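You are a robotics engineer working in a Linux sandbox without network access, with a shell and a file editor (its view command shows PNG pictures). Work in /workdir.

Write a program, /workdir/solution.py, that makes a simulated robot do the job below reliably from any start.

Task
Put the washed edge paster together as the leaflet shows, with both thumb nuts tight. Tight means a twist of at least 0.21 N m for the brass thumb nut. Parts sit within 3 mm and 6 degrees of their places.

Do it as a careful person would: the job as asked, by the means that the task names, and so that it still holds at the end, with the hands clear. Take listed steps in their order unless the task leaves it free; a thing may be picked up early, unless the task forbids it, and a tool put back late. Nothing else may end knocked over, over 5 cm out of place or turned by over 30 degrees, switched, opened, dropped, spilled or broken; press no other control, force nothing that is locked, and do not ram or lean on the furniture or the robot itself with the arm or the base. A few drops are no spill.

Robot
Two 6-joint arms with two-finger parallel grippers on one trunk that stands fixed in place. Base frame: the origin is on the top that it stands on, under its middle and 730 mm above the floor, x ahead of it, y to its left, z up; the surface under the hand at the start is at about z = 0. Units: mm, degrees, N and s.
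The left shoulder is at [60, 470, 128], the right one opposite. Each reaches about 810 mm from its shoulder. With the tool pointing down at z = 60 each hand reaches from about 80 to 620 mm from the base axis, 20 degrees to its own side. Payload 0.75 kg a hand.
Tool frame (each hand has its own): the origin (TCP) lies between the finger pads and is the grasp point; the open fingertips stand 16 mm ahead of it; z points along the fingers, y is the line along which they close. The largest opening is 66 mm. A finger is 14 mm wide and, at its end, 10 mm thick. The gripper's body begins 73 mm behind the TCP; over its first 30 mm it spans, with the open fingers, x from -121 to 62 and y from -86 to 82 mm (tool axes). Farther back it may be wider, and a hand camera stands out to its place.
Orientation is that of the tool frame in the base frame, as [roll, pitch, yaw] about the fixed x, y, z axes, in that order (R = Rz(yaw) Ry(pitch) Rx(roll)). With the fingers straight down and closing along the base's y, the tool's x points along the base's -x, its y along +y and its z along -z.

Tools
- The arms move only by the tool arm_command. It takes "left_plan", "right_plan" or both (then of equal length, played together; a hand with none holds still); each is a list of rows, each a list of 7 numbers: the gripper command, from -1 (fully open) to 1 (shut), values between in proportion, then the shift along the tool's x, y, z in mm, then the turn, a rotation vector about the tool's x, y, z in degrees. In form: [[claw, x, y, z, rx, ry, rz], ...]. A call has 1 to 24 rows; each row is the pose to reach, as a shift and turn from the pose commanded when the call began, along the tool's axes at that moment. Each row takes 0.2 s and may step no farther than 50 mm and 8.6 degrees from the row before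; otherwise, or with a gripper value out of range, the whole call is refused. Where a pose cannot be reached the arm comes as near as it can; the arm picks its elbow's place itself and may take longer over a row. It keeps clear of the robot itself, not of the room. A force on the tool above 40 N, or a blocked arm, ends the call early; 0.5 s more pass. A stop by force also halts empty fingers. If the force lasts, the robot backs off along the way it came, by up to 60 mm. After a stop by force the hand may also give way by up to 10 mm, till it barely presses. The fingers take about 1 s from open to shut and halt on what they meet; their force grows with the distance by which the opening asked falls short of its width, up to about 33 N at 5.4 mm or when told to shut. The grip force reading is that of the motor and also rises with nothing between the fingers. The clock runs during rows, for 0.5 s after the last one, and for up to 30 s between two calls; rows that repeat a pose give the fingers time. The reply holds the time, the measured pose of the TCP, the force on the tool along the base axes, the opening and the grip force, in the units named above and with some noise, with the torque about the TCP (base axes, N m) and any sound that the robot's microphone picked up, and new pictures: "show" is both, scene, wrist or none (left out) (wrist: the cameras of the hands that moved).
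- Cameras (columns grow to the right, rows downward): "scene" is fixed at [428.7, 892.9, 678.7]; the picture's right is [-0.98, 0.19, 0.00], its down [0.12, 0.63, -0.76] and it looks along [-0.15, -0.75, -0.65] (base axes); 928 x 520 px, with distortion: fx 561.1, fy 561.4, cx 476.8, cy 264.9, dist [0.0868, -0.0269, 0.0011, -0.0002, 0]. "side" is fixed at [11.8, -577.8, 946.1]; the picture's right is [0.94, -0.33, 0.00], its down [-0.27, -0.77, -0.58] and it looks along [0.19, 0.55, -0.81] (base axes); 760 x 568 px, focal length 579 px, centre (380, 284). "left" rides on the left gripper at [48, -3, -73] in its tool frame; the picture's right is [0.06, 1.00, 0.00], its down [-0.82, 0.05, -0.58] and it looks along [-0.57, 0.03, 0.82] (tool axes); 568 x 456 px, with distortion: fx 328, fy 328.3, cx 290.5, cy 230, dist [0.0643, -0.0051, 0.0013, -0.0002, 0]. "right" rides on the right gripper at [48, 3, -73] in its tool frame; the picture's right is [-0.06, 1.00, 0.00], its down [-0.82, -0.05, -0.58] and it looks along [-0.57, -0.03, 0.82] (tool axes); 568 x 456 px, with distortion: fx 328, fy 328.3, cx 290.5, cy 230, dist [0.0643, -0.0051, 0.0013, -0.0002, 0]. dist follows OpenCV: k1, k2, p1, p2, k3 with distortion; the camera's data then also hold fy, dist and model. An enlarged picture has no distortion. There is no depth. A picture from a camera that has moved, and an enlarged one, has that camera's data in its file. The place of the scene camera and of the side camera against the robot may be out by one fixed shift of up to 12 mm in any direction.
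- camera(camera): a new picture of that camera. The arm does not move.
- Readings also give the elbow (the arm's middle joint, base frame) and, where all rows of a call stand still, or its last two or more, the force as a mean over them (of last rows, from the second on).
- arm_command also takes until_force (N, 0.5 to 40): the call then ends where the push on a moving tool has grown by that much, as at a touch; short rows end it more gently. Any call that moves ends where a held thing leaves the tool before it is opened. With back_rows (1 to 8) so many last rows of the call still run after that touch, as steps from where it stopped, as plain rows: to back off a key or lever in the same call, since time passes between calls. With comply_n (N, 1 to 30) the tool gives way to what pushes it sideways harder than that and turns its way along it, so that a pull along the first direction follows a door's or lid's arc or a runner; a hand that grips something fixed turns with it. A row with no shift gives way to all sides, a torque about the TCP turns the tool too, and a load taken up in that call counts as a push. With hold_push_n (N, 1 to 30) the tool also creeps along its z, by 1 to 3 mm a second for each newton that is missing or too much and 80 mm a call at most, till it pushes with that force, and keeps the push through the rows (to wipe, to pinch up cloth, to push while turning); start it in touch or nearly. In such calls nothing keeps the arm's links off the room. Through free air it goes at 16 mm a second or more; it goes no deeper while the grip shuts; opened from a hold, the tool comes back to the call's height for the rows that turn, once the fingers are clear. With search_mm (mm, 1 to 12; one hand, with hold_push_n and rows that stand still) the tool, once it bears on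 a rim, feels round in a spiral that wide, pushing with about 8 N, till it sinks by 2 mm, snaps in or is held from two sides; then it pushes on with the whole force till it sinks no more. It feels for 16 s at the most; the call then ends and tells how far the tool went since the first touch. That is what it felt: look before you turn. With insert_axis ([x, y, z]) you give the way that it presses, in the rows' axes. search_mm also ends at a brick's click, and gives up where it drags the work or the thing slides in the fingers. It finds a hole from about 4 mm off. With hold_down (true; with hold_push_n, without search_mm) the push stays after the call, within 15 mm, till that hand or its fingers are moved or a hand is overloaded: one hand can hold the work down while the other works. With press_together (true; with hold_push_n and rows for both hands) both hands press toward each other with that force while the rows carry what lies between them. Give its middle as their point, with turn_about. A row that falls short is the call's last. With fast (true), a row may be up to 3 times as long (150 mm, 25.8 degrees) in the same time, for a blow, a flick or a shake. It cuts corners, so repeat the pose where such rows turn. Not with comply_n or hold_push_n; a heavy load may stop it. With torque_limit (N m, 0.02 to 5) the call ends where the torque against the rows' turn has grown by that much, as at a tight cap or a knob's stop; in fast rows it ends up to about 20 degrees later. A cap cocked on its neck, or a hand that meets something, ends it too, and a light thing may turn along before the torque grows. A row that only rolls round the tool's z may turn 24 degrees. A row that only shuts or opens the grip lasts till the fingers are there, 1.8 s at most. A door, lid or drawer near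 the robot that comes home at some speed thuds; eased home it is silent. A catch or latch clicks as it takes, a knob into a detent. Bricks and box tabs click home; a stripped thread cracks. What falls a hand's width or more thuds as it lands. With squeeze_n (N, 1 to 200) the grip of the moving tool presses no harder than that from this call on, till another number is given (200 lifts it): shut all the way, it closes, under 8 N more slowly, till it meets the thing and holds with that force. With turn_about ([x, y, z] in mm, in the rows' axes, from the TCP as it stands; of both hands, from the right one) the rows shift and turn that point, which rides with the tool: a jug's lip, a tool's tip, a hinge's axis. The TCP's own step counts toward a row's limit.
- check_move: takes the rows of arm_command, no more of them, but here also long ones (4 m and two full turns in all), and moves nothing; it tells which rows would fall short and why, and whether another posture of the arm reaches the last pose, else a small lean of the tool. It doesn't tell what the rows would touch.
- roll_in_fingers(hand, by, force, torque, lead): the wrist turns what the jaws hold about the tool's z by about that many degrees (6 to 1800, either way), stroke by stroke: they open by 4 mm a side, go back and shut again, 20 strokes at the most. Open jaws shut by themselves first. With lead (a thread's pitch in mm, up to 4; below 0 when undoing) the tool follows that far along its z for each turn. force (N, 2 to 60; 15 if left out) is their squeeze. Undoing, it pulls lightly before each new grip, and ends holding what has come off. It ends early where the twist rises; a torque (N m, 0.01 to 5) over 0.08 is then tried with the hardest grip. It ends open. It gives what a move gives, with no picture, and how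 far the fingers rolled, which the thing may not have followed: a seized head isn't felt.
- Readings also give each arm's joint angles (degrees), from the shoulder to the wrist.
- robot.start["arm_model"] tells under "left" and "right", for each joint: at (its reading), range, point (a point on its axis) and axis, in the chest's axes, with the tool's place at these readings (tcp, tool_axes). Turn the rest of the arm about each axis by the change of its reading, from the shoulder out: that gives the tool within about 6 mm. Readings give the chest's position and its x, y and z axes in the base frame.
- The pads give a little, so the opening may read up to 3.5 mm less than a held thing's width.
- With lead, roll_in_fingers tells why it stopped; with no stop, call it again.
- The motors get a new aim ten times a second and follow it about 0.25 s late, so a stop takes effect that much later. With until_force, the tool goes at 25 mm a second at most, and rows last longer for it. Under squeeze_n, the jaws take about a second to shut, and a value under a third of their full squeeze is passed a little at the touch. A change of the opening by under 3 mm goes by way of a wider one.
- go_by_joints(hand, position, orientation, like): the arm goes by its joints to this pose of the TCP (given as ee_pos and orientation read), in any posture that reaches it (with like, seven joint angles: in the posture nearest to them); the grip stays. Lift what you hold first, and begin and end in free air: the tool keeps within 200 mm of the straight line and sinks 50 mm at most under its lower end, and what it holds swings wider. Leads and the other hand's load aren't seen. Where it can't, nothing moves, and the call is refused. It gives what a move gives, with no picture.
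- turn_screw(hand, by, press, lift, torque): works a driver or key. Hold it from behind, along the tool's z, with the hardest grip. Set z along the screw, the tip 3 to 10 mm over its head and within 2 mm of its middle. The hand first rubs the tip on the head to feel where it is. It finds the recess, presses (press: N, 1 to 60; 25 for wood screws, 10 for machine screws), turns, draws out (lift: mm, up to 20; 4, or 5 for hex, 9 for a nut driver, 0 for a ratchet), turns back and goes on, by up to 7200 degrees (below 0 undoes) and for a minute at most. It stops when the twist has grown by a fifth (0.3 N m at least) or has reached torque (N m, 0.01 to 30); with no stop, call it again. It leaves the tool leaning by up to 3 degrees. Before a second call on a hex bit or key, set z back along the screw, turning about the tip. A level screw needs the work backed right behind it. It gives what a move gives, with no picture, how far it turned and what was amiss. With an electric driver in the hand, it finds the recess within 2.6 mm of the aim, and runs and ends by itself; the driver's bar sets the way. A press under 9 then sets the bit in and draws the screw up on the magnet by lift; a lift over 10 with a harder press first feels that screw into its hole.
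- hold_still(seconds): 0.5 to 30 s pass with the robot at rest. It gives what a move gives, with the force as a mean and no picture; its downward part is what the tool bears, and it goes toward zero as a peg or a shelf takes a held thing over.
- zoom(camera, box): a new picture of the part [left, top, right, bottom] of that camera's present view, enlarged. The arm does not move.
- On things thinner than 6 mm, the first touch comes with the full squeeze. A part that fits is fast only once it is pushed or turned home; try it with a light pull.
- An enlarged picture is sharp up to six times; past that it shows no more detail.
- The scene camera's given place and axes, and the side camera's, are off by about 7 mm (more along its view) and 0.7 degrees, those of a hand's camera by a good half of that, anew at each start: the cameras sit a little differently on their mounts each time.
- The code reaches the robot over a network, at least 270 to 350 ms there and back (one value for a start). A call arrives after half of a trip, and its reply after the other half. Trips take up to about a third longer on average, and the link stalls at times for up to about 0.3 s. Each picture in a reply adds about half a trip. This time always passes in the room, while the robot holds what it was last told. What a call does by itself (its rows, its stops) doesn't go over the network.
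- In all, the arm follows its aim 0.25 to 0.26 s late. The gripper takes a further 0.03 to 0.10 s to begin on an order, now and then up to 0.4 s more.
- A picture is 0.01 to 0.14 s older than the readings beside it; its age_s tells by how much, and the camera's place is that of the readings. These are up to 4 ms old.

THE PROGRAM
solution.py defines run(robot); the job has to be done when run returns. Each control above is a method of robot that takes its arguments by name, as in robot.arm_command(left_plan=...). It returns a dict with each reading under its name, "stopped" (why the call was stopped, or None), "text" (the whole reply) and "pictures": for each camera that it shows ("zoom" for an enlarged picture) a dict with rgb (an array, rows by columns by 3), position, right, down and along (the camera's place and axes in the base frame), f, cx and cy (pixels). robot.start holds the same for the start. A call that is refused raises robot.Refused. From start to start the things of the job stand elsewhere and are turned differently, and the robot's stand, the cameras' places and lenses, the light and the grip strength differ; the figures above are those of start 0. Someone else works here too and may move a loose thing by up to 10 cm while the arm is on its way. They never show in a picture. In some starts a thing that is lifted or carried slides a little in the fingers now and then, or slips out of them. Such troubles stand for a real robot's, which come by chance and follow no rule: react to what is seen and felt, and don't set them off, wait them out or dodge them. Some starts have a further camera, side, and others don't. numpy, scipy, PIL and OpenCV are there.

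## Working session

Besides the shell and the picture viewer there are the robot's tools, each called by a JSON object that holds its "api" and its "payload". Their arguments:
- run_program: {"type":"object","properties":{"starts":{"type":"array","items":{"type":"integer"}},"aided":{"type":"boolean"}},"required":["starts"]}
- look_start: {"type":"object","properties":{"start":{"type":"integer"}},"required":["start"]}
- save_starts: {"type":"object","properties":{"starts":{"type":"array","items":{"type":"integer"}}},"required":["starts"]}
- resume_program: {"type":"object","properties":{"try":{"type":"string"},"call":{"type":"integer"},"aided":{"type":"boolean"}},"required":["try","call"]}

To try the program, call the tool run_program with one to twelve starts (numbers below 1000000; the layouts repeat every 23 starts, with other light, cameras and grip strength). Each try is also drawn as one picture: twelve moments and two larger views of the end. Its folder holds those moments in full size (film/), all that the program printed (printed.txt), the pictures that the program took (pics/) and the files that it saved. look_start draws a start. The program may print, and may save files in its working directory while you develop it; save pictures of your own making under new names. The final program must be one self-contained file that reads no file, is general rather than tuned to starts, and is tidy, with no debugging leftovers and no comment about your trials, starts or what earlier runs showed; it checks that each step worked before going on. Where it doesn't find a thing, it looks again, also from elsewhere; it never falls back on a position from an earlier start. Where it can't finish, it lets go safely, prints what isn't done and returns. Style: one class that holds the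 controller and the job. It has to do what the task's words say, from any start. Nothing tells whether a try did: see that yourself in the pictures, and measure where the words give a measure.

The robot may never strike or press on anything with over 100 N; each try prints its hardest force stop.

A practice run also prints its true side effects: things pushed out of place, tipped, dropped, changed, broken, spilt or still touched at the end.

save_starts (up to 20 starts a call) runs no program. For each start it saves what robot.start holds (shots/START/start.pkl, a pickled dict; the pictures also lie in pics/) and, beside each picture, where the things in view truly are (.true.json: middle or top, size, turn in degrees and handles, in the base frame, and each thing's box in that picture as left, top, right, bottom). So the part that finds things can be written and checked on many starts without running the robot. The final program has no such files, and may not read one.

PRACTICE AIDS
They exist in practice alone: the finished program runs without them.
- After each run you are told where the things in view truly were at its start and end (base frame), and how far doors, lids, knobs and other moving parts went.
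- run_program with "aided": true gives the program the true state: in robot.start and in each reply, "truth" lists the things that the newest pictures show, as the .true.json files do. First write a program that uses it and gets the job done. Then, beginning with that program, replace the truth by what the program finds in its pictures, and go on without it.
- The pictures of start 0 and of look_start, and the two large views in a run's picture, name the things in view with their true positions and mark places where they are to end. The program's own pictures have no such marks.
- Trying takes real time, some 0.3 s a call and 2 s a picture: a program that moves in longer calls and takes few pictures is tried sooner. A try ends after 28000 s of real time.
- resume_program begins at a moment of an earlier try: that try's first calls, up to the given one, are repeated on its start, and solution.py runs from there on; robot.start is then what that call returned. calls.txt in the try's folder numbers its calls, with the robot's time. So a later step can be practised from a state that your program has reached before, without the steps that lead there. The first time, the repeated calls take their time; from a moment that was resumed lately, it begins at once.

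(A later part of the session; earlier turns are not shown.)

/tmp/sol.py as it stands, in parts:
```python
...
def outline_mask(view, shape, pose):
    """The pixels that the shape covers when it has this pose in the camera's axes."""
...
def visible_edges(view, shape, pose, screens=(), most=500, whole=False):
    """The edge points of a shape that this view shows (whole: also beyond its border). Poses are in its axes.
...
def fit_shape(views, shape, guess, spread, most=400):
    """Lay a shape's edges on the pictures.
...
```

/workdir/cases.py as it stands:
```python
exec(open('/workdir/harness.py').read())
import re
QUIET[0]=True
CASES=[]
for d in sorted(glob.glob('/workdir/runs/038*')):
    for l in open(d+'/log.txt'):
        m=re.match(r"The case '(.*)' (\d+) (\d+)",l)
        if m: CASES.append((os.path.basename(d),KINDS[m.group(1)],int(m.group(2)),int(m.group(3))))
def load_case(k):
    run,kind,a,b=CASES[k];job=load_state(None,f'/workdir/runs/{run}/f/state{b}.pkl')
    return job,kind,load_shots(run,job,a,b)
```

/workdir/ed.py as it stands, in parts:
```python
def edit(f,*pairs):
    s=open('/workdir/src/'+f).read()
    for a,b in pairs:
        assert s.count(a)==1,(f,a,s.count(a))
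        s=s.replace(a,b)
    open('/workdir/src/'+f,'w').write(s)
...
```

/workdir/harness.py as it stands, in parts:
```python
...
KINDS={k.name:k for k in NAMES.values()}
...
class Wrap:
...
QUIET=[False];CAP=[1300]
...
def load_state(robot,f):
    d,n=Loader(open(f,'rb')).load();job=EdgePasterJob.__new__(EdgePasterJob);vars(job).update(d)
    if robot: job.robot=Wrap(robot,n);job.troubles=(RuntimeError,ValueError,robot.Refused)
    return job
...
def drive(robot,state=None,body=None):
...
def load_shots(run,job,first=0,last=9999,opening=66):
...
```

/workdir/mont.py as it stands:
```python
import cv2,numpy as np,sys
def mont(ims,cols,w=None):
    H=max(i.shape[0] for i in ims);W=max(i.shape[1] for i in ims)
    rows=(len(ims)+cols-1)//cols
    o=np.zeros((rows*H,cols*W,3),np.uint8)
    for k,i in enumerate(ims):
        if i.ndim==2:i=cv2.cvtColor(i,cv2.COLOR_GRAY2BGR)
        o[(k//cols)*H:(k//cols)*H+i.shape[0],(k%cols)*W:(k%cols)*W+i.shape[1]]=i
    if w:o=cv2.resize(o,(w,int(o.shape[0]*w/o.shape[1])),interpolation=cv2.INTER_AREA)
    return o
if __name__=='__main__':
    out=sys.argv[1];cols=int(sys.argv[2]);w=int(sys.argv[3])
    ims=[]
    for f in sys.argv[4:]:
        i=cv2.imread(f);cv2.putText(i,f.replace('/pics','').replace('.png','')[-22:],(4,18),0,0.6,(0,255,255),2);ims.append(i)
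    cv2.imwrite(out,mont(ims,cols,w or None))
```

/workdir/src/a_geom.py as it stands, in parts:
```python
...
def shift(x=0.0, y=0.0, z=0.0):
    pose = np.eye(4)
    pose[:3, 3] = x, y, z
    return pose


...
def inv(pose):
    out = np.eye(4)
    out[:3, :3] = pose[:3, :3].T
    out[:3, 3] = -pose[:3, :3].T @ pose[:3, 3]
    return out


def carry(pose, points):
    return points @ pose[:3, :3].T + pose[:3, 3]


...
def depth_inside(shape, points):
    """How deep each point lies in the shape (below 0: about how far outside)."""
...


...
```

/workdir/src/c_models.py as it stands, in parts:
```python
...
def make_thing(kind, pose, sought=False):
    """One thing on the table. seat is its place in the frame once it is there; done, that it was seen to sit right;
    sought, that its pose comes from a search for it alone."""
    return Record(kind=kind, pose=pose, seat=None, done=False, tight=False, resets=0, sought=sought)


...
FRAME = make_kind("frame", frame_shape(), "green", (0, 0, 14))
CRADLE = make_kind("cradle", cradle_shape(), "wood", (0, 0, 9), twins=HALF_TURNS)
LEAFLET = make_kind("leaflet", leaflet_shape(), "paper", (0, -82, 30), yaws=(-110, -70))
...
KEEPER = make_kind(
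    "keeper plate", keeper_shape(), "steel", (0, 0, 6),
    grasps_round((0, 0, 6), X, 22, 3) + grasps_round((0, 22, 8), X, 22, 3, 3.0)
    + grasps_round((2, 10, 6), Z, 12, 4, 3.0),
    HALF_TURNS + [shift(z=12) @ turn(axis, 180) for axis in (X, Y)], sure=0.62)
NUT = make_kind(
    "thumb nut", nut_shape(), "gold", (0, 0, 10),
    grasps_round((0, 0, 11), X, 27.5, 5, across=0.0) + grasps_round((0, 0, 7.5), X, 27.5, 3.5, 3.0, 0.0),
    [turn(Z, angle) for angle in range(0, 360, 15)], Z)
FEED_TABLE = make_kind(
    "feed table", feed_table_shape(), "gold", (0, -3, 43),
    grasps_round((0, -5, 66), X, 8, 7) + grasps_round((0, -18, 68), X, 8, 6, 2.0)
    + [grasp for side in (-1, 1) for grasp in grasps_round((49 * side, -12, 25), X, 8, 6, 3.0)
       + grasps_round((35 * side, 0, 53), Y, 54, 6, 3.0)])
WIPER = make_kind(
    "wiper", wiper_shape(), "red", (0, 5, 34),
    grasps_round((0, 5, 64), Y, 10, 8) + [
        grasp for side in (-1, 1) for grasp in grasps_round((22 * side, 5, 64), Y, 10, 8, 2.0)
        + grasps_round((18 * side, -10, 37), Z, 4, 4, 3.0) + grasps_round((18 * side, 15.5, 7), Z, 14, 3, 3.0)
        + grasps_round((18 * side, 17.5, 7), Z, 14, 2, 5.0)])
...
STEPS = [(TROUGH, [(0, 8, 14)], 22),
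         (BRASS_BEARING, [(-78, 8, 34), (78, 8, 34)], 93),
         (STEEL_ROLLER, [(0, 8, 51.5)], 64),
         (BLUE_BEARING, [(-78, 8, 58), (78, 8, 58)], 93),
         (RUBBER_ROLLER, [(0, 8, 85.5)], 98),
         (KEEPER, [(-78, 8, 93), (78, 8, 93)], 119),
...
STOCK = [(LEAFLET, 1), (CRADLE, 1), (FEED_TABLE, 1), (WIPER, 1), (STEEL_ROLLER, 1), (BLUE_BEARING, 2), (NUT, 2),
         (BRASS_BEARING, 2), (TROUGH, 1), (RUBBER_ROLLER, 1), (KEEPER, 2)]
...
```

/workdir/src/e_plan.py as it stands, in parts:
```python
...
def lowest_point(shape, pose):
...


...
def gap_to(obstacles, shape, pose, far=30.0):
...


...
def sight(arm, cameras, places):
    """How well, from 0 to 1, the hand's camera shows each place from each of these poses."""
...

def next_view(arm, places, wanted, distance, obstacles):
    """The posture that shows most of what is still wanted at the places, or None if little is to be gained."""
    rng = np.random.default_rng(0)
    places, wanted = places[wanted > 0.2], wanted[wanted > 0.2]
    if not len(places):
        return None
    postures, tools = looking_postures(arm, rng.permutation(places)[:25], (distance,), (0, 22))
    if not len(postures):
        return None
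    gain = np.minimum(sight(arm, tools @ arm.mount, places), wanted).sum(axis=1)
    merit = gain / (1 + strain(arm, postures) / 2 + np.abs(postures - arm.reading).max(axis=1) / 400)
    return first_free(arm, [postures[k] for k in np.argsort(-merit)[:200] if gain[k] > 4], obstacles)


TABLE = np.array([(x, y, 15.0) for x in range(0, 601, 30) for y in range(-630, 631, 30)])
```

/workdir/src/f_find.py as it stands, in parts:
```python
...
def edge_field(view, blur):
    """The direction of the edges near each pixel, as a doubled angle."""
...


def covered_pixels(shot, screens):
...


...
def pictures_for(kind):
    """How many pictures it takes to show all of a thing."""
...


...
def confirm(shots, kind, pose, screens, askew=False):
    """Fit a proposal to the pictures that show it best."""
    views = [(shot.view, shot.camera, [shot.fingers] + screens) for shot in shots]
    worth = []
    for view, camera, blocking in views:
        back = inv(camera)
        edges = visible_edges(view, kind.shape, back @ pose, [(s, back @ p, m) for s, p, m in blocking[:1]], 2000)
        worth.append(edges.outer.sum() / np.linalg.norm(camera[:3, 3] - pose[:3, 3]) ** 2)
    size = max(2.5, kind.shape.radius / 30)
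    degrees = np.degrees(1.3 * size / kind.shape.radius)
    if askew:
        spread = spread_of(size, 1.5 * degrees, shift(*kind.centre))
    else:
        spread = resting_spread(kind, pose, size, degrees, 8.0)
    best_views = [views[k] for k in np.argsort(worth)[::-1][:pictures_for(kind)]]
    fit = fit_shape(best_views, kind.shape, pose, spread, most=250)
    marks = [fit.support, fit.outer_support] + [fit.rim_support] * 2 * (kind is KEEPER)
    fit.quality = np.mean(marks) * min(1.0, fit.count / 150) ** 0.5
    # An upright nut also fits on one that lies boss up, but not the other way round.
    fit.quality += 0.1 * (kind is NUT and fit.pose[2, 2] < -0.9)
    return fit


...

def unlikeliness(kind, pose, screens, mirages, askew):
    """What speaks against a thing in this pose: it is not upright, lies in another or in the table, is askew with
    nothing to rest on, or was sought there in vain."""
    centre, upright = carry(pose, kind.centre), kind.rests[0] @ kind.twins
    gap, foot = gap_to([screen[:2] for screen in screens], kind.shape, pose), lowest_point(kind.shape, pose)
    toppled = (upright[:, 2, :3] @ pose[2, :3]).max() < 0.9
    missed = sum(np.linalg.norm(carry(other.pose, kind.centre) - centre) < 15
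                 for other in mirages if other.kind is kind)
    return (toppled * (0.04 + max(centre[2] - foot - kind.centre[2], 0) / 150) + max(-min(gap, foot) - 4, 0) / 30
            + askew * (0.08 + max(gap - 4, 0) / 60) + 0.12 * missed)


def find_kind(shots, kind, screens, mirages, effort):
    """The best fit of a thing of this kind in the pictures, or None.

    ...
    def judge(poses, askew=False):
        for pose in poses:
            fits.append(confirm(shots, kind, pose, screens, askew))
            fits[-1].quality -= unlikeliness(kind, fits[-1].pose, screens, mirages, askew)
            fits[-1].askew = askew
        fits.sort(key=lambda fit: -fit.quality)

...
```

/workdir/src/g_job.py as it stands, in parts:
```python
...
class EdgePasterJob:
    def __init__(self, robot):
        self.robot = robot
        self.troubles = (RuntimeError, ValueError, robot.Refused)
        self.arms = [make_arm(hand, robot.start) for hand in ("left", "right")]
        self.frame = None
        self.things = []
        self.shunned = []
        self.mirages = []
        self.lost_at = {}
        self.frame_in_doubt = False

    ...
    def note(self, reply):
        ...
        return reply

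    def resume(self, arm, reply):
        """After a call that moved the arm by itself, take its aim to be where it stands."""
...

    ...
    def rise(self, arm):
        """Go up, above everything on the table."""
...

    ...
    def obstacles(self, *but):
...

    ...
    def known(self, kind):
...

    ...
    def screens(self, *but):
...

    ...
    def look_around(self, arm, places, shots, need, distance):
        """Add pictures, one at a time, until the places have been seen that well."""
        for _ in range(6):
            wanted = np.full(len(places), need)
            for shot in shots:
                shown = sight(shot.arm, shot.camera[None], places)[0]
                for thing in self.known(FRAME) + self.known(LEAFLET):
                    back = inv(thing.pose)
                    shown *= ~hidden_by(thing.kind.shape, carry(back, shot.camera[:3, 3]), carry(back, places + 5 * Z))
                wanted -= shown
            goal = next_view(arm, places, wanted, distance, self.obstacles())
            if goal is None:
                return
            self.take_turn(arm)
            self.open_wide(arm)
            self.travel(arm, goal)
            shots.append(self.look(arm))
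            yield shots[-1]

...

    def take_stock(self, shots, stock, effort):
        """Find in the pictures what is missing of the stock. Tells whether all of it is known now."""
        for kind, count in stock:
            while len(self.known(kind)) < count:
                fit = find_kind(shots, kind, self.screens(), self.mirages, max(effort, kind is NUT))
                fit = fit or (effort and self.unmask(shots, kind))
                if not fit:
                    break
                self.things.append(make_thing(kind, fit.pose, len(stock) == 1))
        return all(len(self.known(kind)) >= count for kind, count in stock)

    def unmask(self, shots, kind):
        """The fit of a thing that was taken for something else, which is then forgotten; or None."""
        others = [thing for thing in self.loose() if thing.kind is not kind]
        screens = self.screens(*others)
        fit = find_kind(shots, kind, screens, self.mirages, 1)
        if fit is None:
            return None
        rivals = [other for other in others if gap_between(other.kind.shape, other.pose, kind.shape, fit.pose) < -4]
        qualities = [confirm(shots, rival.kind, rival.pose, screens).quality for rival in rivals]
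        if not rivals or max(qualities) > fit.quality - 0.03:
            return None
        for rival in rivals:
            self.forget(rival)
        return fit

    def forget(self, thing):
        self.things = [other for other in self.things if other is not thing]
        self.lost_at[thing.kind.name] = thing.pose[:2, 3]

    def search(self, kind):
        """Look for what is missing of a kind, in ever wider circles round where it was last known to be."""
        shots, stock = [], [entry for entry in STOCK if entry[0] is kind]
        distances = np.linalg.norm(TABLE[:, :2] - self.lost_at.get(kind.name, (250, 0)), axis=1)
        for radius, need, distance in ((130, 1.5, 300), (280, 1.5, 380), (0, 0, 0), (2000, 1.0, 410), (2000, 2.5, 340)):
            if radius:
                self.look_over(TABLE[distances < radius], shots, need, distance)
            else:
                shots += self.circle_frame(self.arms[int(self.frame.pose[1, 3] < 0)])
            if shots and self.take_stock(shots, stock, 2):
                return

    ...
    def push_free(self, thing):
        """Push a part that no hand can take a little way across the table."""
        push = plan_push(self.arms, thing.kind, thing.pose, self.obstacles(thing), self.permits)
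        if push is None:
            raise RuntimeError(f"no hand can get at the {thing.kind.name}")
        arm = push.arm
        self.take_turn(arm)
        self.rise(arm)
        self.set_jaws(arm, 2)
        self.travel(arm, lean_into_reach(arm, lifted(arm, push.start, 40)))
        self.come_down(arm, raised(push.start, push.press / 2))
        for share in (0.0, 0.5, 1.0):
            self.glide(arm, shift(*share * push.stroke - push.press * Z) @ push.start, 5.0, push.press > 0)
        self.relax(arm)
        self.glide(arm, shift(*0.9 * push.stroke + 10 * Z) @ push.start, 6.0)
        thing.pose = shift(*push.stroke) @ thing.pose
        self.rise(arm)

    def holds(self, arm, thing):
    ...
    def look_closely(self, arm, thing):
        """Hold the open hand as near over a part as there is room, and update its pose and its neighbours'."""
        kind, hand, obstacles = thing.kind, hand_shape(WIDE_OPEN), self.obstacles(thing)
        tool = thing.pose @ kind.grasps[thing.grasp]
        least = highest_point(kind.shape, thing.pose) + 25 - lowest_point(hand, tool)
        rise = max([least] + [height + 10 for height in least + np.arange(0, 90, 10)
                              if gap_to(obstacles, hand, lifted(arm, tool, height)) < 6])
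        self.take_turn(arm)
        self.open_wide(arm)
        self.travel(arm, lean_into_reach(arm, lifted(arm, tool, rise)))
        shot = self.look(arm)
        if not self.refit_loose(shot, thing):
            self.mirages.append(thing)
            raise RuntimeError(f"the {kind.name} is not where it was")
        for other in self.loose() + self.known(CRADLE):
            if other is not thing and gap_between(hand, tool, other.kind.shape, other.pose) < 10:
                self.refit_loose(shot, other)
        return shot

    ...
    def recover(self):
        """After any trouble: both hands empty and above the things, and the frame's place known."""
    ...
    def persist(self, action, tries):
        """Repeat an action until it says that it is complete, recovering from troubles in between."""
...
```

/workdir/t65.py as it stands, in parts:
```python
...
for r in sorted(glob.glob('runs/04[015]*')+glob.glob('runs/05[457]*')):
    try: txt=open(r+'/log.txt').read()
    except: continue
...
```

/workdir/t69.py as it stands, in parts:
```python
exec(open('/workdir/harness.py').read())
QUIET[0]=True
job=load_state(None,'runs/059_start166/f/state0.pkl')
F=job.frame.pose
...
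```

```bash
cd /workdir; cat ed.py; cat > e7.py <<'EOF'
from ed import *
edit('src/f_find.py',
('''    views = [(shot.view, shot.camera, [shot.fingers] + screens) for shot in shots]
    worth = []
    for view, camera, blocking in views:
        back = inv(camera)
        edges = visible_edges(view, kind.shape, back @ pose, [(s, back @ p, m) for s, p, m in blocking[:1]], 2000)
        worth.append(edges.outer.sum() / np.linalg.norm(camera[:3, 3] - pose[:3, 3]) ** 2)
''','''    def worth(shot):
        back, (fingers, tool, margin) = inv(shot.camera), shot.fingers
        edges = visible_edges(shot.view, kind.shape, back @ pose, [(fingers, back @ tool, margin)], 2000)
        return edges.outer.sum() / np.linalg.norm((shot.camera - pose)[:3, 3]) ** 2

'''),
('''    """Fit a proposal to the pictures that show it best."""
''','''    """Fit a proposal to the pictures that show it best."""

'''),
('''    best_views = [views[k] for k in np.argsort(worth)[::-1][:pictures_for(kind)]]
    fit = fit_shape(best_views, kind.shape, pose, spread, most=250)
    marks = [fit.support, fit.outer_support] + [fit.rim_support] * 2 * (kind is KEEPER)
    fit.quality = np.mean(marks) * min(1.0, fit.count / 150) ** 0.5
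''','''    shots = sorted(shots, key=worth)[::-1][:pictures_for(kind)]
    fit = fit_shape([(shot.view, shot.camera, [shot.fingers] + screens) for shot in shots], kind.shape, pose, spread, 250)
    # Its holes tell a keeper plate from other grey edges, but only those that face up are plain to see.
    weights = 1, 1, 2 * abs(fit.pose[2, 2]) * (kind is KEEPER)
    fit.quality = np.average((fit.support, fit.outer_support, fit.rim_support), weights=weights)
    fit.quality, fit.shots = fit.quality * min(1.0, fit.count / 150) ** 0.5, shots
'''),
('''def unlikeliness(kind, pose, screens, mirages, askew):
    """What speaks against a thing in this pose: it is not upright, lies in another or in the table, is askew with
    nothing to rest on, or was sought there in vain."""
    centre, upright = carry(pose, kind.centre), kind.rests[0] @ kind.twins
    gap, foot = gap_to([screen[:2] for screen in screens], kind.shape, pose), lowest_point(kind.shape, pose)
    toppled = (upright[:, 2, :3] @ pose[2, :3]).max() < 0.9
    missed = sum(np.linalg.norm(carry(other.pose, kind.centre) - centre) < 15
                 for other in mirages if other.kind is kind)
    return (toppled * (0.04 + max(centre[2] - foot - kind.centre[2], 0) / 150) + max(-min(gap, foot) - 4, 0) / 30
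            + askew * (0.08 + max(gap - 4, 0) / 60) + 0.12 * missed)


def find_kind(shots, kind, screens, mirages, effort):
''','''def clutter_round(shots, shape, pose, screens):
    """The share of the surroundings of a thing that shows edges which no known thing explains."""
    edges, area = 0, 100
    for shot in shots:
        outside = cv2.distanceTransform(1 - outline_mask(shot.view, shape, inv(shot.camera) @ pose), cv2.DIST_L2, 3)
        ring = np.abs(outside * np.linalg.norm((shot.camera - pose)[:3, 3]) / shot.view.focal[0] - 22) < 14
        unknown = ring & ~covered_pixels(shot, [shot.fingers] + screens)
        edges += (np.linalg.norm(edge_field(shot.view, 1.0)[unknown], axis=1) > 0.4).sum()
        area += ring.sum()
    return edges / area


def unlikeliness(kind, fit, screens, trail):
    """What speaks against a fit: the thing is not upright, lies in another or in the table, or is askew with nothing
    to rest on. And if it has been lost: it is far from there, amid clutter, or where it was sought in vain."""
    pose, centre = fit.pose, carry(fit.pose, kind.centre)
    gap, foot = gap_to([screen[:2] for screen in screens], kind.shape, pose), lowest_point(kind.shape, pose)
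    toppled = ((kind.rests[0] @ kind.twins)[:, 2, :3] @ pose[2, :3]).max() < 0.9
    doubt = (toppled * (0.04 + max(centre[2] - foot - kind.centre[2], 0) / 150) + max(-min(gap, foot) - 4, 0) / 30
             + fit.askew * (0.08 + max(gap - 4, 0) / 60))
    if trail.lost_at is None:
        return doubt + 0.08 * toppled
    return (doubt + np.clip((np.linalg.norm(centre[:2] - trail.lost_at) - 220) / 1500, 0, 0.15)
            + max(clutter_round(fit.shots, kind.shape, pose, screens) - 0.17, 0)
            + 0.12 * sum(np.linalg.norm(place - centre) < 15 for place in trail.in_vain))


def find_kind(shots, kind, screens, trail, effort):
'''),
('''            fits.append(confirm(shots, kind, pose, screens, askew))
            fits[-1].quality -= unlikeliness(kind, fits[-1].pose, screens, mirages, askew)
            fits[-1].askew = askew
''','''            fits.append(confirm(shots, kind, pose, screens, askew))
            fits[-1].quality -= unlikeliness(kind, fits[-1], screens, trail)
'''),
('''    fit.quality, fit.shots = fit.quality * min(1.0, fit.count / 150) ** 0.5, shots
''','''    fit.quality, fit.shots, fit.askew = fit.quality * min(1.0, fit.count / 150) ** 0.5, shots, askew
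'''))
edit('src/c_models.py',
('''    sought, that its pose comes from a search for it alone."""
    return Record(kind=kind, pose=pose, seat=None, done=False, tight=False, resets=0, sought=sought)''',
'''    sought, that its pose comes from a search for it alone; trusted, that it is more than a guess of that search."""
    return Record(kind=kind, pose=pose, seat=None, done=False, tight=False, resets=0, sought=sought, trusted=not sought)'''))
edit('src/g_job.py',
('''        self.mirages = []
        self.lost_at = {}
''','''        self.trails = {kind.name: Record(lost_at=None, in_vain=[]) for kind, _ in STOCK}
'''),
('self.screens(), self.mirages, max','self.screens(), self.trails[kind.name], max'),
('screens, self.mirages, 1)','screens, self.trails[kind.name], 1)'),
('''        self.lost_at[thing.kind.name] = thing.pose[:2, 3]
''','''        if thing.trusted:
            self.trails[thing.kind.name].lost_at = thing.pose[:2, 3]

    def mark_in_vain(self, thing):
        self.trails[thing.kind.name].in_vain.append(carry(thing.pose, thing.kind.centre))
'''),
('''        shots, stock = [], [entry for entry in STOCK if entry[0] is kind]
        distances = np.linalg.norm(TABLE[:, :2] - self.lost_at.get(kind.name, (250, 0)), axis=1)
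''','''        shots, stock, lost_at = [], [entry for entry in STOCK if entry[0] is kind], self.trails[kind.name].lost_at
        distances = np.linalg.norm(TABLE[:, :2] - ((250, 0) if lost_at is None else lost_at), axis=1)
'''),
('''            self.mirages.append(thing)
            raise RuntimeError(f"the {kind.name} is not where it was")
''','''            self.mark_in_vain(thing)
            raise RuntimeError(f"the {kind.name} is not where it was")
        thing.trusted = True
'''),
('''        thing.pose = shift(*push.stroke) @ thing.pose
        self.rise(arm)
''','''        self.mark_in_vain(thing)
        thing.pose, thing.trusted = shift(*push.stroke) @ thing.pose, True
        self.rise(arm)
'''),
('''        for _ in range(6):
            wanted = np.full(len(places), need)
            for shot in shots:
                shown = sight(shot.arm, shot.camera[None], places)[0]
                for thing in self.known(FRAME) + self.known(LEAFLET):
''','''        large = self.known(FRAME) + self.known(LEAFLET)
        for thing in large:
            places = places[depth_inside(thing.kind.shape, carry(inv(thing.pose), places + 5 * Z)) < 0]
        for _ in range(6):
            wanted = np.full(len(places), need)
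            for shot in shots:
                shown = sight(shot.arm, shot.camera[None], places)[0]
                for thing in large:
'''),
('goal = next_view(arm, places, wanted, distance, self.obstacles())','goal = next_view(arm, places, wanted, distance, self.obstacles(), [shot.camera for shot in shots])'),
)
edit('src/e_plan.py',
('''def next_view(arm, places, wanted, distance, obstacles):
    """The posture that shows most of what is still wanted at the places, or None if little is to be gained."""''',
'''def next_view(arm, places, wanted, distance, obstacles, taken):
    """The posture that shows most of what is still wanted at the places, or None if little is to be gained.

    taken are the camera's poses for the pictures so far, which it is no use to take again."""'''),
('''    gain = np.minimum(sight(arm, tools @ arm.mount, places), wanted).sum(axis=1)
''','''    cameras = tools @ arm.mount
    gain = np.minimum(sight(arm, cameras, places), wanted).sum(axis=1)
    for camera in taken:
        gain *= (np.linalg.norm((cameras - camera)[:, :3, 3], axis=1) > 50) | (cameras[:, :3, 2] @ camera[:3, 2] < 0.96)
'''))
EOF
python3 e7.py; grep -n "def depth_inside" -A12 src/a_geom.py; grep -n "def hidden_by" -A22 src/a_geom.py; grep -n "mirages\|lost_at" src/*.py *.py | grep -v "^solution\|^e[0-9]"
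```

```text
def edit(f,*pairs):
    s=open('/workdir/src/'+f).read()
    for a,b in pairs:
        assert s.count(a)==1,(f,a,s.count(a))
        s=s.replace(a,b)
    open('/workdir/src/'+f,'w').write(s)
def cut(f,a,b,new):
    s=open('/workdir/src/'+f).read();i=s.index(a);j=s.index(b,i) if b else len(s)
    open('/workdir/src/'+f,'w').write(s[:i]+new+s[j:])
116:def depth_inside(shape, points):
117-    """How deep each point lies in the shape (below 0: about how far outside)."""
118-    height = shape.planes[:, :3] @ points.T + shape.planes[:, 3:]
119-    return -np.min([face.max(axis=0) for face in np.split(height, shape.first_plane[1:])], axis=0)
120-
121-
122-def make_shape(solids, rims=(), spacing=1.0, coarse=5.0):
123-    """Planes for ray and clearance tests, and points along the edges that a camera can see.
124-
125-    rims are further outlines on its top or bottom, such as holes, as (corner points, colour)."""
126-    planes, rows, colours, wire = [], [], [], []
127-
128-    def add_edge(a, b, normal_a, normal_b, rounding, colour):
179:def hidden_by(shape, eye, points, margin=0.0):
180-    """Whether the shape, grown by margin, lies between the eye and each point (all in the shape's axes)."""
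181-    normals = shape.planes[:, :3].astype(np.float32)
182-    start = normals @ eye.astype(np.float32) + (shape.planes[:, 3] - margin).astype(np.float32)
183-    slope = (points - eye).astype(np.float32) @ normals.T
184-    slope[np.abs(slope) < 1e-6] = 1e-6
185-    cross = -start / slope
186-    enter = np.maximum.reduceat(np.where(slope < 0, cross, 0.0), shape.first_plane, axis=1)
187-    leave = np.minimum.reduceat(np.where(slope > 0, cross, 1.0), shape.first_plane, axis=1)
188-    return (enter < leave).any(axis=1)
src/f_find.py:244:def unlikeliness(kind, pose, screens, mirages, askew):
src/f_find.py:251:                 for other in mirages if other.kind is kind)
src/f_find.py:256:def find_kind(shots, kind, screens, mirages, effort):
src/f_find.py:265:            fits[-1].quality -= unlikeliness(kind, fits[-1].pose, screens, mirages, askew)
src/g_job.py:13:        self.mirages = []
src/g_job.py:14:        self.lost_at = {}
src/g_job.py:295:                fit = find_kind(shots, kind, self.screens(), self.mirages, max(effort, kind is NUT))
src/g_job.py:306:        fit = find_kind(shots, kind, screens, self.mirages, 1)
src/g_job.py:319:        self.lost_at[thing.kind.name] = thing.pose[:2, 3]
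src/g_job.py:324:        distances = np.linalg.norm(TABLE[:, :2] - self.lost_at.get(kind.name, (250, 0)), axis=1)
src/g_job.py:492:            self.mirages.append(thing)
p4.py:59:cut('f_find.py','def unlikeliness(','def looks_hollow(','''def unlikeliness(kind, pose, screens, mirages, askew):
p4.py:65:    missed = sum(other.kind is kind and np.linalg.norm(carry(other.pose, kind.centre) - centre) < 15 for other in mirages)
p4.py:70:def find_kind(shots, kind, screens, mirages, effort):
p4.py:79:            fits[-1].quality -= unlikeliness(kind, fits[-1].pose, screens, mirages, askew)
p4.py:107:                fit = find_kind(shots, kind, self.screens(), self.mirages, max(effort, kind is NUT))
p4.py:118:        fit = find_kind(shots, kind, screens, self.mirages, 1)
p4.py:128:        self.lost_at[thing.kind.name] = thing.pose[:2, 3]
p4.py:133:        distances = np.linalg.norm(TABLE[:, :2] - self.lost_at.get(kind.name, (250, 0)), axis=1)
p4.py:144:('self.lost_at = np.zeros(2)','self.lost_at = {}'),Traceback (most recent call last):
  File "/workdir/e7.py", line 2, in <module>
    edit('src/f_find.py',
    ~~~~^^^^^^^^^^^^^^^^^
    ('''    views = [(shot.view, shot.camera, [shot.fingers] + screens) for shot in shots]
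    ^^^^^^^^^^^^^^^^^^^^^^^^^^^^^^^^^^^^^^^^^^^^^^^^^^^^^^^^^^^^^^^^^^^^^^^^^^^^^^^^^^^^^^
    ...<75 lines>...
    ''','''    fit.quality, fit.shots, fit.askew = fit.quality * min(1.0, fit.count / 150) ** 0.5, shots, askew
    ^^^^^^^^^^^^^^^^^^^^^^^^^^^^^^^^^^^^^^^^^^^^^^^^^^^^^^^^^^^^^^^^^^^^^^^^^^^^^^^^^^^^^^^^^^^^^^^^^^^^^^^^^^^
    '''))
    ^^^^^
  File "/workdir/ed.py", line 2, in edit
    s=open('/workdir/src/'+f).read()
      ~~~~^^^^^^^^^^^^^^^^^^^
FileNotFoundError: [Errno 2] No such file or directory: '/workdir/src/src/f_find.py'
```

```bash
cd /workdir; sed -i "s#edit('src/#edit('#" e7.py; python3 e7.py; cat > e8.py <<'EOF'
from ed import *
edit('f_find.py',
('''    to rest on. And if it has been lost: it is far from there, amid clutter, or where it was sought in vain."""''',
 '''    to rest on. And in a search along a trail: it is amid clutter, was sought there in vain, or was lost far off."""'''),
('''    if trail.lost_at is None:
        return doubt + 0.08 * toppled
    return (doubt + np.clip((np.linalg.norm(centre[:2] - trail.lost_at) - 220) / 1500, 0, 0.15)
            + max(clutter_round(fit.shots, kind.shape, pose, screens) - 0.17, 0)
            + 0.12 * sum(np.linalg.norm(place - centre) < 15 for place in trail.in_vain))
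''','''    if trail is None:
        return doubt + 0.08 * toppled
    doubt += max(clutter_round(fit.shots, kind.shape, pose, screens) - 0.17, 0)
    doubt += 0.12 * sum(np.linalg.norm(place - centre) < 15 for place in trail.in_vain)
    if trail.lost_at is not None:
        doubt += np.clip((np.linalg.norm(centre[:2] - trail.lost_at) - 220) / 1500, 0, 0.15)
    return doubt
'''),
('def find_kind(shots, kind, screens, trail, effort):','def find_kind(shots, kind, screens, effort, trail):'))
edit('g_job.py',
('def take_stock(self, shots, stock, effort):','def take_stock(self, shots, stock, effort, trail=None):'),
('self.screens(), self.trails[kind.name], max(effort, kind is NUT))','self.screens(), max(effort, kind is NUT), trail)'),
('self.unmask(shots, kind))','self.unmask(shots, kind, trail))'),
('make_thing(kind, fit.pose, len(stock) == 1)','make_thing(kind, fit.pose, trail is not None)'),
('def unmask(self, shots, kind):','def unmask(self, shots, kind, trail):'),
('screens, self.trails[kind.name], 1)','screens, 1, trail)'),
('''        shots, stock, lost_at = [], [entry for entry in STOCK if entry[0] is kind], self.trails[kind.name].lost_at
        distances = np.linalg.norm(TABLE[:, :2] - ((250, 0) if lost_at is None else lost_at), axis=1)
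''','''        shots, stock, trail = [], [entry for entry in STOCK if entry[0] is kind], self.trails[kind.name]
        distances = np.linalg.norm(TABLE[:, :2] - ((250, 0) if trail.lost_at is None else trail.lost_at), axis=1)
'''),
('self.take_stock(shots, stock, 2):','self.take_stock(shots, stock, 2, trail):'))
EOF
python3 e8.py
python3 - <<'EOF'
s=open('/workdir/harness.py').read()
s=s.replace("    if robot: job.robot=Wrap(robot,n)","""    if not hasattr(job,'trails'):
        job.trails={k.name:Record(lost_at=job.lost_at.get(k.name) if isinstance(job.lost_at,dict) else job.lost_at,in_vain=[]) for k,_ in STOCK}
        for t in job.things: t.trusted=True
    if robot: job.robot=Wrap(robot,n)""")
open('/workdir/harness.py','w').write(s)
EOF
export OMP_NUM_THREADS=1; cat > t70.py <<'EOF'
exec(open('/workdir/t69.py').read().split("print([(s.n")[0])
scr=job.screens()
_u=unlikeliness
def unlikeliness(kind,f,screens,trail):
    u=_u(kind,f,screens,trail)
    if f.quality>0.6: print(f'     q{f.quality:.2f} u{u:.2f} clutter {clutter_round(f.shots,kind.shape,f.pose,screens):.2f} up{f.pose[2,2]:.1f} askew{f.askew}',carry(f.pose,kind.centre).round())
    return u
for a,b in ((512,521),(512,533),(512,574),(581,583),(588,590),(600,618)):
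    print(a,b);t0=time.time()
    find_kind([s for s in shots if a<=s.n<=b],KEEPER,scr,2,Record(lost_at=np.array([390,-370]) if a==512 else None,in_vain=[]));print(time.time()-t0)
EOF
python3 t70.py; grep -n "cases.py" *.py | head
```

```text
512 521
     q0.76 u0.07 clutter 0.09 up0.0 askewFalse [ 533. -336.   12.]
     q0.68 u0.34 clutter 0.11 up-0.3 askewTrue [ 533. -333.   13.]
     q0.67 u0.34 clutter 0.12 up-0.3 askewTrue [ 533. -333.   13.]
     q0.68 u0.34 clutter 0.11 up0.3 askewTrue [ 533. -333.   13.]
  keeper plate: 0.68@[ 535. -330.   12.] 0.35@[ 545. -330.   -1.] 0.34@[ 536. -328.   14.]
16.580366849899292
512 533
     q0.77 u0.07 clutter 0.10 up0.0 askewFalse [ 532. -336.   12.]
     q0.65 u0.17 clutter 0.05 up-0.0 askewFalse [401.   1.  11.]
     q0.66 u0.17 clutter 0.05 up0.0 askewFalse [400.  -3.  11.]
     q0.78 u0.07 clutter 0.10 up0.0 askewFalse [ 532. -336.   12.]
     q0.62 u0.41 clutter 0.03 up-0.3 askewTrue [ 343. -135.   66.]
     q0.62 u0.40 clutter 0.03 up0.3 askewTrue [ 343. -136.   66.]
  keeper plate: 0.71@[ 535. -331.   12.] 0.70@[ 535. -331.   12.] 0.48@[406.  -3.  11.]
33.03369498252869
512 574
     q0.78 u0.07 clutter 0.10 up0.0 askewFalse [ 532. -336.   12.]
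     q0.69 u0.56 clutter 0.51 up-0.0 askewFalse [560. 565.  11.]
     q0.66 u0.32 clutter 0.05 up0.8 askewTrue [-28. -78.  39.]
  keeper plate: 0.70@[ 535. -331.   12.] 0.33@[-25. -78.  34.] 0.29@[ 543. -329.    0.]
45.06679010391235
581 583
     q0.86 u0.33 clutter 0.43 up-0.0 askewFalse [615. 556.  11.]
     q0.68 u0.52 clutter 0.45 up-0.0 askewFalse [595. 552.  36.]
     q0.78 u0.44 clutter 0.53 up-0.0 askewFalse [667. 554.  11.]
     q0.70 u0.26 clutter 0.35 up0.0 askewFalse [557. 648.  11.]
  keeper plate: 0.53@[614. 562.  11.] 0.44@[551. 648.  11.] 0.35@[666. 559.  11.]
4.013900279998779
588 590
     q0.86 u0.45 clutter 0.38 up0.0 askewFalse [672. 557.  36.]
     q0.82 u0.19 clutter 0.29 up-0.0 askewFalse [601. 552.  11.]
     q0.77 u0.37 clutter 0.30 up0.0 askewFalse [583. 549.  36.]
     q0.68 u0.30 clutter 0.40 up0.0 askewFalse [565. 589.  11.]
  keeper plate: 0.63@[601. 558.  11.] 0.41@[671. 563.  36.] 0.40@[582. 555.  36.]
3.7252590656280518
600 618
     q0.76 u0.34 clutter 0.27 up0.0 askewFalse [619. 564.  36.]
     q0.72 u0.16 clutter 0.26 up0.0 askewFalse [644. 563.  11.]
     q0.67 u0.18 clutter 0.27 up0.0 askewFalse [601. 564.  11.]
     q0.69 u0.35 clutter 0.28 up0.0 askewFalse [584. 562.  36.]
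     q0.79 u0.24 clutter 0.07 up-0.0 askewFalse [325. 608.  36.]
     q0.75 u0.24 clutter 0.10 up-0.0 askewFalse [263. 609.  36.]
  keeper plate: 0.56@[644. 569.  11.] 0.55@[325. 602.  36.] 0.51@[262. 615.  36.]
9.905279874801636
t48.py:1:exec(open('/workdir/cases.py').read())
t49.py:1:exec(open('/workdir/cases.py').read())
```

```bash
cd /workdir; export OMP_NUM_THREADS=1; nproc; cat > t71.py <<'EOF'
exec(open('/workdir/harness.py').read())
import re
QUIET[0]=True
C=[]
for d in sorted(glob.glob('/workdir/runs/0[45]*')):
    if not os.path.exists(d+'/log.txt') or os.path.basename(d)<'045': continue
    L=re.sub(r'\[\d+\]','',open(d+'/log.txt').read()).split('\n');heads=[i for i,l in enumerate(L) if l.startswith('== call')]
    for i,j in zip(heads,heads[1:]+[len(L)]):
        finds=[re.match(r'  ([a-z ]+): (-?\d\.\d\d)@(\[.*?\])',l) for l in L[i:j]];finds=[m for m in finds if m]
        if finds and j<len(L): C.append((os.path.basename(d),int(L[i].split()[2]),int(L[j].split()[2]),finds[-1].groups(),len(finds)))
k,n=int(sys.argv[1]),int(sys.argv[2])
for run,a,b,(name,q,pos),cnt in C[k::n]:
    try:
        job=load_state(None,f'/workdir/runs/{run}/f/state{a}.pkl');kind=KINDS[name]
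        shots=list(itertools.takewhile(lambda s:s.camera[2,3]>240,load_shots(run,job,a+1,b)))[:14]
        if not shots: continue
        with contextlib.redirect_stdout(io.StringIO()):
            f=find_kind(shots,kind,job.screens(),2,job.trails[name])
        la=job.trails[name].lost_at
        print(run,a,name,q,pos,cnt,len(shots),'->',None if f is None else f'{f.quality:.2f} {f.pose[:3,3].round()} clutter {clutter_round(f.shots,kind.shape,f.pose,job.screens()):.2f} far {0 if la is None else np.linalg.norm(la-f.pose[:2,3]):.0f}',flush=True)
    except Exception as e: print(run,a,'ERR',repr(e)[:80])
EOF
N=$(nproc); for i in $(seq 0 $((N-1))); do timeout 560 python3 t71.py $i $N > o_$i.txt 2>&1 & done; wait; cat o_*.txt | sort | cut -c1-170; rm o_*.txt
```

```text
1
045_start123 575 wiper 0.89 [129. 305.  -1.] 1 2 -> 0.89 [129. 305.  -1.] clutter 0.08 far 1
045_start123 598 wiper 0.86 [ 92. 278.  -1.] 1 2 -> 0.92 [ 93. 278.  -1.] clutter 0.12 far 24
045_start123 60 trough 0.94 [223. 183.  -0.] 1 3 -> 0.94 [223. 183.  -0.] clutter 0.03 far 99
045_start123 619 wiper 0.79 [150. 277.  -0.] 1 3 -> 0.81 [149. 277.  -0.] clutter 0.09 far 11
045_start124 369 thumb nut 0.76 [ 171. -526.   -1.] 1 2 -> 0.81 [ 171. -526.   -1.] clutter 0.15 far 94
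045_start125 364 keeper plate 0.79 [84. -6.  0.] 1 4 -> 0.79 [84. -6.  0.] clutter 0.09 far 0
045_start125 429 keeper plate 0.80 [108.  51.   0.] 1 4 -> 0.80 [108.  51.   0.] clutter 0.08 far 6
045_start126 518 keeper plate 0.82 [ 287. -191.    0.] 1 2 -> 0.82 [ 287. -191.    0.] clutter 0.03 far 35
045_start126 58 trough 0.91 [159. 224.   1.] 1 2 -> 0.91 [159. 224.   1.] clutter 0.03 far 81
045_start127 445 rubber roller 0.66 [193. -28.  17.] 1 4 -> 0.66 [193. -28.  17.] clutter 0.13 far 3
045_start127 556 thumb nut 0.84 [ 226. -371.   -1.] 1 3 -> 0.88 [ 226. -371.   -1.] clutter 0.03 far 29
045_start127 63 trough 0.83 [320.  55.   1.] 1 3 -> 0.83 [320.  55.   1.] clutter 0.05 far 83
045_start128 155 brass bearing 0.25 [ 186. -335.   16.] 10 14 -> 0.53 [309. -89.  29.] clutter 0.03 far 9
045_start128 268 brass bearing 0.41 [309. -98.  34.] 5 14 -> 0.64 [308. -97.  30.] clutter 0.05 far 1
045_start128 621 thumb nut 0.89 [ 190. -344.   -1.] 1 2 -> 0.94 [ 191. -344.   -0.] clutter 0.02 far 1
050_start129 550 thumb nut 0.79 [ 166. -520.   -0.] 1 2 -> 0.86 [ 166. -520.   -0.] clutter 0.15 far 85
052_start129 550 thumb nut 0.79 [ 166. -520.   -0.] 1 2 -> 0.86 [ 166. -520.   -0.] clutter 0.15 far 85
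054_start131 77 brass bearing 0.77 [543. 334.  -1.] 1 3 -> 0.79 [543. 334.  -1.] clutter 0.06 far 84
054_start132 217 blue bearing 0.86 [431. -36.   0.] 1 4 -> 0.86 [431. -36.   0.] clutter 0.05 far 67
054_start132 473 thumb nut 0.93 [ 314. -214.   -0.] 1 3 -> 0.97 [ 314. -215.   -0.] clutter 0.01 far 7
054_start133 453 thumb nut 0.98 [517. -71.  17.] 1 6 -> 1.02 [517. -71.  17.] clutter 0.11 far 73
054_start136 298 keeper plate 0.86 [ 449. -104.   -0.] 5 11 -> 0.71 [ 449. -104.   -0.] clutter 0.14 far 638
055_start141 129 brass bearing 0.78 [297. 196.   0.] 1 2 -> 0.79 [297. 196.   0.] clutter 0.04 far 2
055_start141 392 keeper plate 0.95 [ 196. -436.   -0.] 1 2 -> 0.93 [ 196. -436.   -0.] clutter 0.19 far 0
055_start141 445 keeper plate 0.95 [ 171. -417.    0.] 1 2 -> 0.95 [ 171. -417.    0.] clutter 0.13 far 43
055_start141 499 keeper plate 0.80 [ 145. -390.   -0.] 1 2 -> 0.80 [ 145. -390.   -0.] clutter 0.17 far 36
055_start141 547 keeper plate 0.89 [294. 106.   0.] 1 4 -> 0.89 [294. 106.   0.] clutter 0.09 far 173
055_start141 794 feed table 0.80 [240. 245.  27.] 1 3 -> 0.81 [240. 245.  27.] clutter 0.08 far 74
055_start141 849 feed table 0.82 [176.  12.  28.] 1 4 -> 0.83 [176.  12.  28.] clutter 0.08 far 88
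055_start141 887 feed table 0.88 [ 57. -94.  26.] 1 2 -> 0.88 [ 57. -94.  26.] clutter 0.07 far 1
055_start143 308 rubber roller 0.78 [ 520. -489.   17.] 1 3 -> 0.78 [ 520. -489.   17.] clutter 0.05 far 11
055_start143 541 thumb nut 0.49 [356. 556.  17.] 6 14 -> None
055_start143 621 thumb nut 0.44 [359. 567.  13.] 1 2 -> None
055_start143 633 thumb nut 0.26 [551. 216.  14.] 10 14 -> None
055_start143 711 thumb nut 0.48 [362. 566.  13.] 1 2 -> None
055_start143 725 thumb nut 0.66 [365. 565.  13.] 1 2 -> 0.54 [365. 565.  13.] clutter 0.42 far 3
055_start143 739 thumb nut 0.36 [365. 565.  14.] 10 14 -> None
055_start143 820 thumb nut 0.66 [366. 565.  13.] 1 2 -> 0.55 [366. 565.  13.] clutter 0.39 far 2
055_start143 864 thumb nut 0.90 [375. 212.  -1.] 1 3 -> 0.93 [375. 212.  -0.] clutter 0.05 far 14
055_start146 595 wiper 0.91 [130. 305.  -0.] 1 2 -> 0.91 [130. 305.  -0.] clutter 0.11 far 1
055_start146 619 wiper 0.83 [ 93. 272.  -1.] 1 2 -> 0.86 [ 93. 272.  -1.] clutter 0.09 far 19
055_start146 645 wiper 0.81 [142. 261.   0.] 1 3 -> 0.82 [142. 261.   0.] clutter 0.08 far 20
055_start147 126 brass bearing 0.76 [105. 286.  -0.] 1 2 -> 0.77 [105. 286.  -0.] clutter 0.04 far 25
055_start147 245 steel roller 0.75 [ 352. -401.   35.] 1 3 -> 0.76 [ 352. -401.   35.] clutter 0.10 far 58
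055_start147 60 trough 0.96 [227. 193.  -1.] 1 2 -> 0.96 [227. 193.  -1.] clutter 0.04 far 65
055_start148 365 keeper plate 0.87 [83. -7. -0.] 1 4 -> 0.87 [83. -7. -0.] clutter 0.12 far 1
055_start148 430 keeper plate 0.86 [110.  49.   0.] 1 4 -> 0.86 [110.  49.   0.] clutter 0.07 far 7
057_start150 400 keeper plate 0.80 [226.  46.   0.] 1 4 -> 0.80 [226.  46.   0.] clutter 0.06 far 51
057_start150 586 thumb nut 0.95 [ 310. -331.   -1.] 1 3 -> 0.95 [ 310. -331.   -1.] clutter 0.05 far 1
057_start152 382 keeper plate 0.84 [ 328. -331.    0.] 1 3 -> 0.84 [ 328. -331.    0.] clutter 0.08 far 71
057_start154 249 rubber roller 0.71 [ 198. -213.   14.] 1 2 -> 0.71 [ 198. -213.   14.] clutter 0.10 far 4
057_start154 311 keeper plate 0.92 [ 410. -139.    0.] 1 2 -> 0.92 [ 410. -139.    0.] clutter 0.07 far 3
057_start154 516 thumb nut 0.92 [ 142. -215.   -0.] 1 2 -> 0.92 [ 142. -215.   -0.] clutter 0.01 far 95
057_start155 618 wiper 0.93 [283. 192.   1.] 1 3 -> 0.93 [283. 192.   1.] clutter 0.04 far 4
057_start155 640 wiper 0.84 [281. 190.   0.] 1 3 -> 0.84 [281. 190.   0.] clutter 0.02 far 2
057_start157 55 trough 0.80 [ 26. 136.   0.] 1 3 -> 0.76 [ 26. 136.   0.] clutter 0.22 far 75
058_start152 102 brass bearing 0.84 [448. 217.  -0.] 1 3 -> 0.84 [448. 217.  -0.] clutter 0.04 far 2
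```

```bash
cd /workdir; export OMP_NUM_THREADS=1; python3 - <<'EOF'
from ed import *
edit('f_find.py',("doubt += max(clutter_round(fit.shots, kind.shape, pose, screens) - 0.17, 0)","doubt += 2 * max(clutter_round(fit.shots, kind.shape, pose, screens) - 0.18, 0)"))
EOF
cat > t72.py <<'EOF'
exec(open('/workdir/t69.py').read().split("print([(s.n")[0])
job.things=[t for t in job.things if t.kind is not KEEPER]
for s in STEPS[5][1]:
    f=confirm(shots[9:15],KEEPER,F@shift(*s),job.screens());print(s,f.quality)
EOF
python3 t72.py; cat stub.py; grep -n "def make_arm" -A18 src/d_arm.py
```

```text
(-78, 8, 93) 0.12160933425803411
(78, 8, 93) 0.8491534283803276
exec(open('/workdir/harness.py').read())
def run(robot): drive(robot)
74:def make_arm(hand, start):
75-    """An arm as its readings have it (drawn_...) and as it truly stands (shoulder, zeros, tip, mount)."""
76-    chest = shift(*start["chest position"]).round()
77-    shoulder = chest @ shift(*start["arm_model"][hand]["point"][1])
78-    joints = read_joints(start, hand, shoulder)
79-    mount = inv(tool_pose(shoulder, joints)) @ camera_pose(start["pictures"][hand])
80-    arm = Record(hand=hand, drawn_shoulder=shoulder, drawn_mount=mount, mount=mount,
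81-                 lens=make_view(start["pictures"][hand]),
82-                 reading=joints, intent=joints, aim=joints - gravity_sag(joints), leaning=np.zeros(6), adrift=True,
83-                 claw=-1.0, opening=start[hand + "_opening"], load=None)
84-    return with_errors(arm, np.zeros(len(ERROR_SIZES)))
85-
86-
87-def with_errors(arm, errors):
88-    sizes = errors * ERROR_SIZES
89-    arm.errors, arm.zeros = errors, sizes[:6]
90-    arm.shoulder, arm.tip = arm.drawn_shoulder @ from_step(sizes[6:12]), from_step(sizes[12:])
91-    return arm
92-
```

```bash
cd /workdir; cat > solution.py <<'EOF'
exec(open('/workdir/harness.py').read())
def body(job):
    job.robot.n=515
    F=job.frame.pose
    job.things=[t for t in job.things if t.kind in(FRAME,CRADLE,LEAFLET,FEED_TABLE,WIPER,NUT)]
    for kind,seats,_ in STEPS[:6]:
        for s in (seats[1:] if kind is KEEPER else seats):
            t=make_thing(kind,F@shift(*s));t.seat=s;t.done=True;t.twin=np.eye(4);job.things.append(t)
    job.note(job.robot.start)
    for a in job.arms: job.resume(a,job.robot.start)
    job.trails['keeper plate'].lost_at=np.array([390.,-370])
    job.recover()
    print('The end',job.persist(functools.partial(job.advance,*STEPS[5]),12))
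def run(robot): drive(robot, state='/workdir/runs/059_start166/f/state0.pkl', body=body)
EOF
```

```text
(no output)
```

{"api": "resume_program", "payload": {"try": "059_start166", "call": 515, "aided": true}}

```text
start 166: the program ran to its end; ended at 966 s after 31 calls; force stops 1, the hardest at 50 N; side effects: none; picture: runs/061_start166/film.png
truly, at the start (base frame, mm): edge paster frame middle [311.0, -67.0, 59.0], turned -90.0 degrees; white paste trough middle [152.0, 167.0, 13.0], turned 21.0 degrees; brass bearing middle [297.0, 89.0, 12.0], turned -34.0 degrees; blue bearing middle [101.0, 340.0, 17.0], turned 12.0 degrees; keeper plate middle [218.0, -281.0, 6.0], turned -168.0 degrees; brass bearing middle [329.0, 153.0, 12.0], turned 119.0 degrees; blue bearing middle [448.0, -34.0, 17.0], turned 169.0 degrees; keeper plate middle [492.0, -416.0, 6.0], turned -128.0 degrees; steel paste roller middle [335.0, -399.0, 34.0], turned -99.0 degrees; grey rubber roller middle [526.0, -498.0, 15.0], turned -149.0 degrees; red paste wiper middle [111.0, -142.0, 38.0], turned 170.0 degrees; yellow feed table middle [520.0, 247.0, 39.0], turned 99.0 degrees; brass thumb nut middle [328.0, -248.0, 9.0], turned -122.0 degrees; brass thumb nut middle [205.0, -427.0, 9.0], turned -139.0 degrees; letter a block middle [323.0, 486.0, 14.0], turned -90.0 degrees; letter h block middle [323.0, 548.0, 14.0], turned -82.0 degrees
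truly, at the end (base frame, mm): edge paster frame middle [306.0, -77.0, 59.0], turned -89.0 degrees; white paste trough middle [314.0, -76.0, 27.0], turned 91.0 degrees; brass bearing middle [138.0, 7.0, 12.0], turned -97.0 degrees; blue bearing middle [480.0, -131.0, 13.0], turned -50.0 degrees; keeper plate middle [311.0, 1.0, 99.0], turned -89.0 degrees; brass bearing middle [312.0, 2.0, 46.0], turned 91.0 degrees; blue bearing middle [448.0, -34.0, 17.0], turned 169.0 degrees; keeper plate middle [492.0, -416.0, 6.0], turned -128.0 degrees; steel paste roller middle [335.0, -399.0, 34.0], turned -99.0 degrees; grey rubber roller middle [526.0, -498.0, 15.0], turned -149.0 degrees; red paste wiper middle [111.0, -142.0, 38.0], turned 170.0 degrees; yellow feed table middle [520.0, 247.0, 39.0], turned 99.0 degrees; brass thumb nut middle [328.0, -248.0, 9.0], turned -122.0 degrees; brass thumb nut middle [205.0, -427.0, 9.0], turned -139.0 degrees; letter a block middle [323.0, 486.0, 14.0], turned -90.0 degrees; letter h block middle [323.0, 548.0, 14.0], turned -82.0 degrees
The end True 
real 40 cpu 9 calls 546
```

```bash
cd /workdir; sed 's/\[[0-9]*\]//g' runs/061_start166/log.txt | cut -c1-170 | head -50; ls runs | tail -3
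```

```text
== call 515 t=0 keeper plate
  keeper plate: 0.85@[ 218. -279.   -0.] 0.60@[ 493. -417.    0.] 0.38@[ 233. -272.   11.]
keeper plate: right hand, cost 1.7, to the frame
  keeper plate: 0.88 of 400 [ 0.4  0.9 -0.6 -0.1 -0.1  0.1]
  at the part [-0.1 -0.4 -0.3 -0.1  0.  -0.2]
  closed to 20.7 on 22
  held keeper plate: 0.83 of 364 [-0.3 -0.2 -0.5  0.2  0.2  0.4] 20.7
  vantage 
  held keeper plate: 0.84 of 363 [ 0.4  0.1  0.2 -0.  -0.9 -0.3] 20.7
  frame: 0.90 of 252 [ 9.9 -5.6  0.3 -0.  -0.   1.8]
  room 1.4
    z 155.3 miss [-2.   0.6  0.4 -0.   0.3 -0.1]
    z 144.3 miss [-1.  -0.6  0.1 -0.2  0.1  0.1]
  held keeper plate: 0.85 of 364 [ 0.   0.1 -0.1  0.1  0.1  0.1] 20.7
  frame: 0.84 of 311 [-0.  -0.1 -0.2 -0.1  0.  -0.1]
  room 1.3
    z 135.8 miss [-0.2 -0.3  0.6 -0.1  0.1  0.1]
    lining up [-0.2 -0.3  5.6] [-0.1  0.1  0.1]
    lining up [-0.2 -0.3  5.2] [-0.   0.1  0. ]
    dip 4.5 0.0 z 130.8 [ 0.2  0.  -3.8 -0.7  0.4  0. ]
    z 104.3 miss [-0.4  0.3  1.   0.2  0.2 -0.1]
== call 543 t=962.2 keeper plate
  frame: 0.85 of 400 [ 0.1 -0.1  0.1 -0.  -0.   0. ]
  seated keeper plate: 0.94 of 359 [ 0.1 -1.  -0.4 -0.3 -0.3 -0.1]
== call 546 t=965.2 keeper plate
The end True
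059_start167
059_start168
061_start166
```

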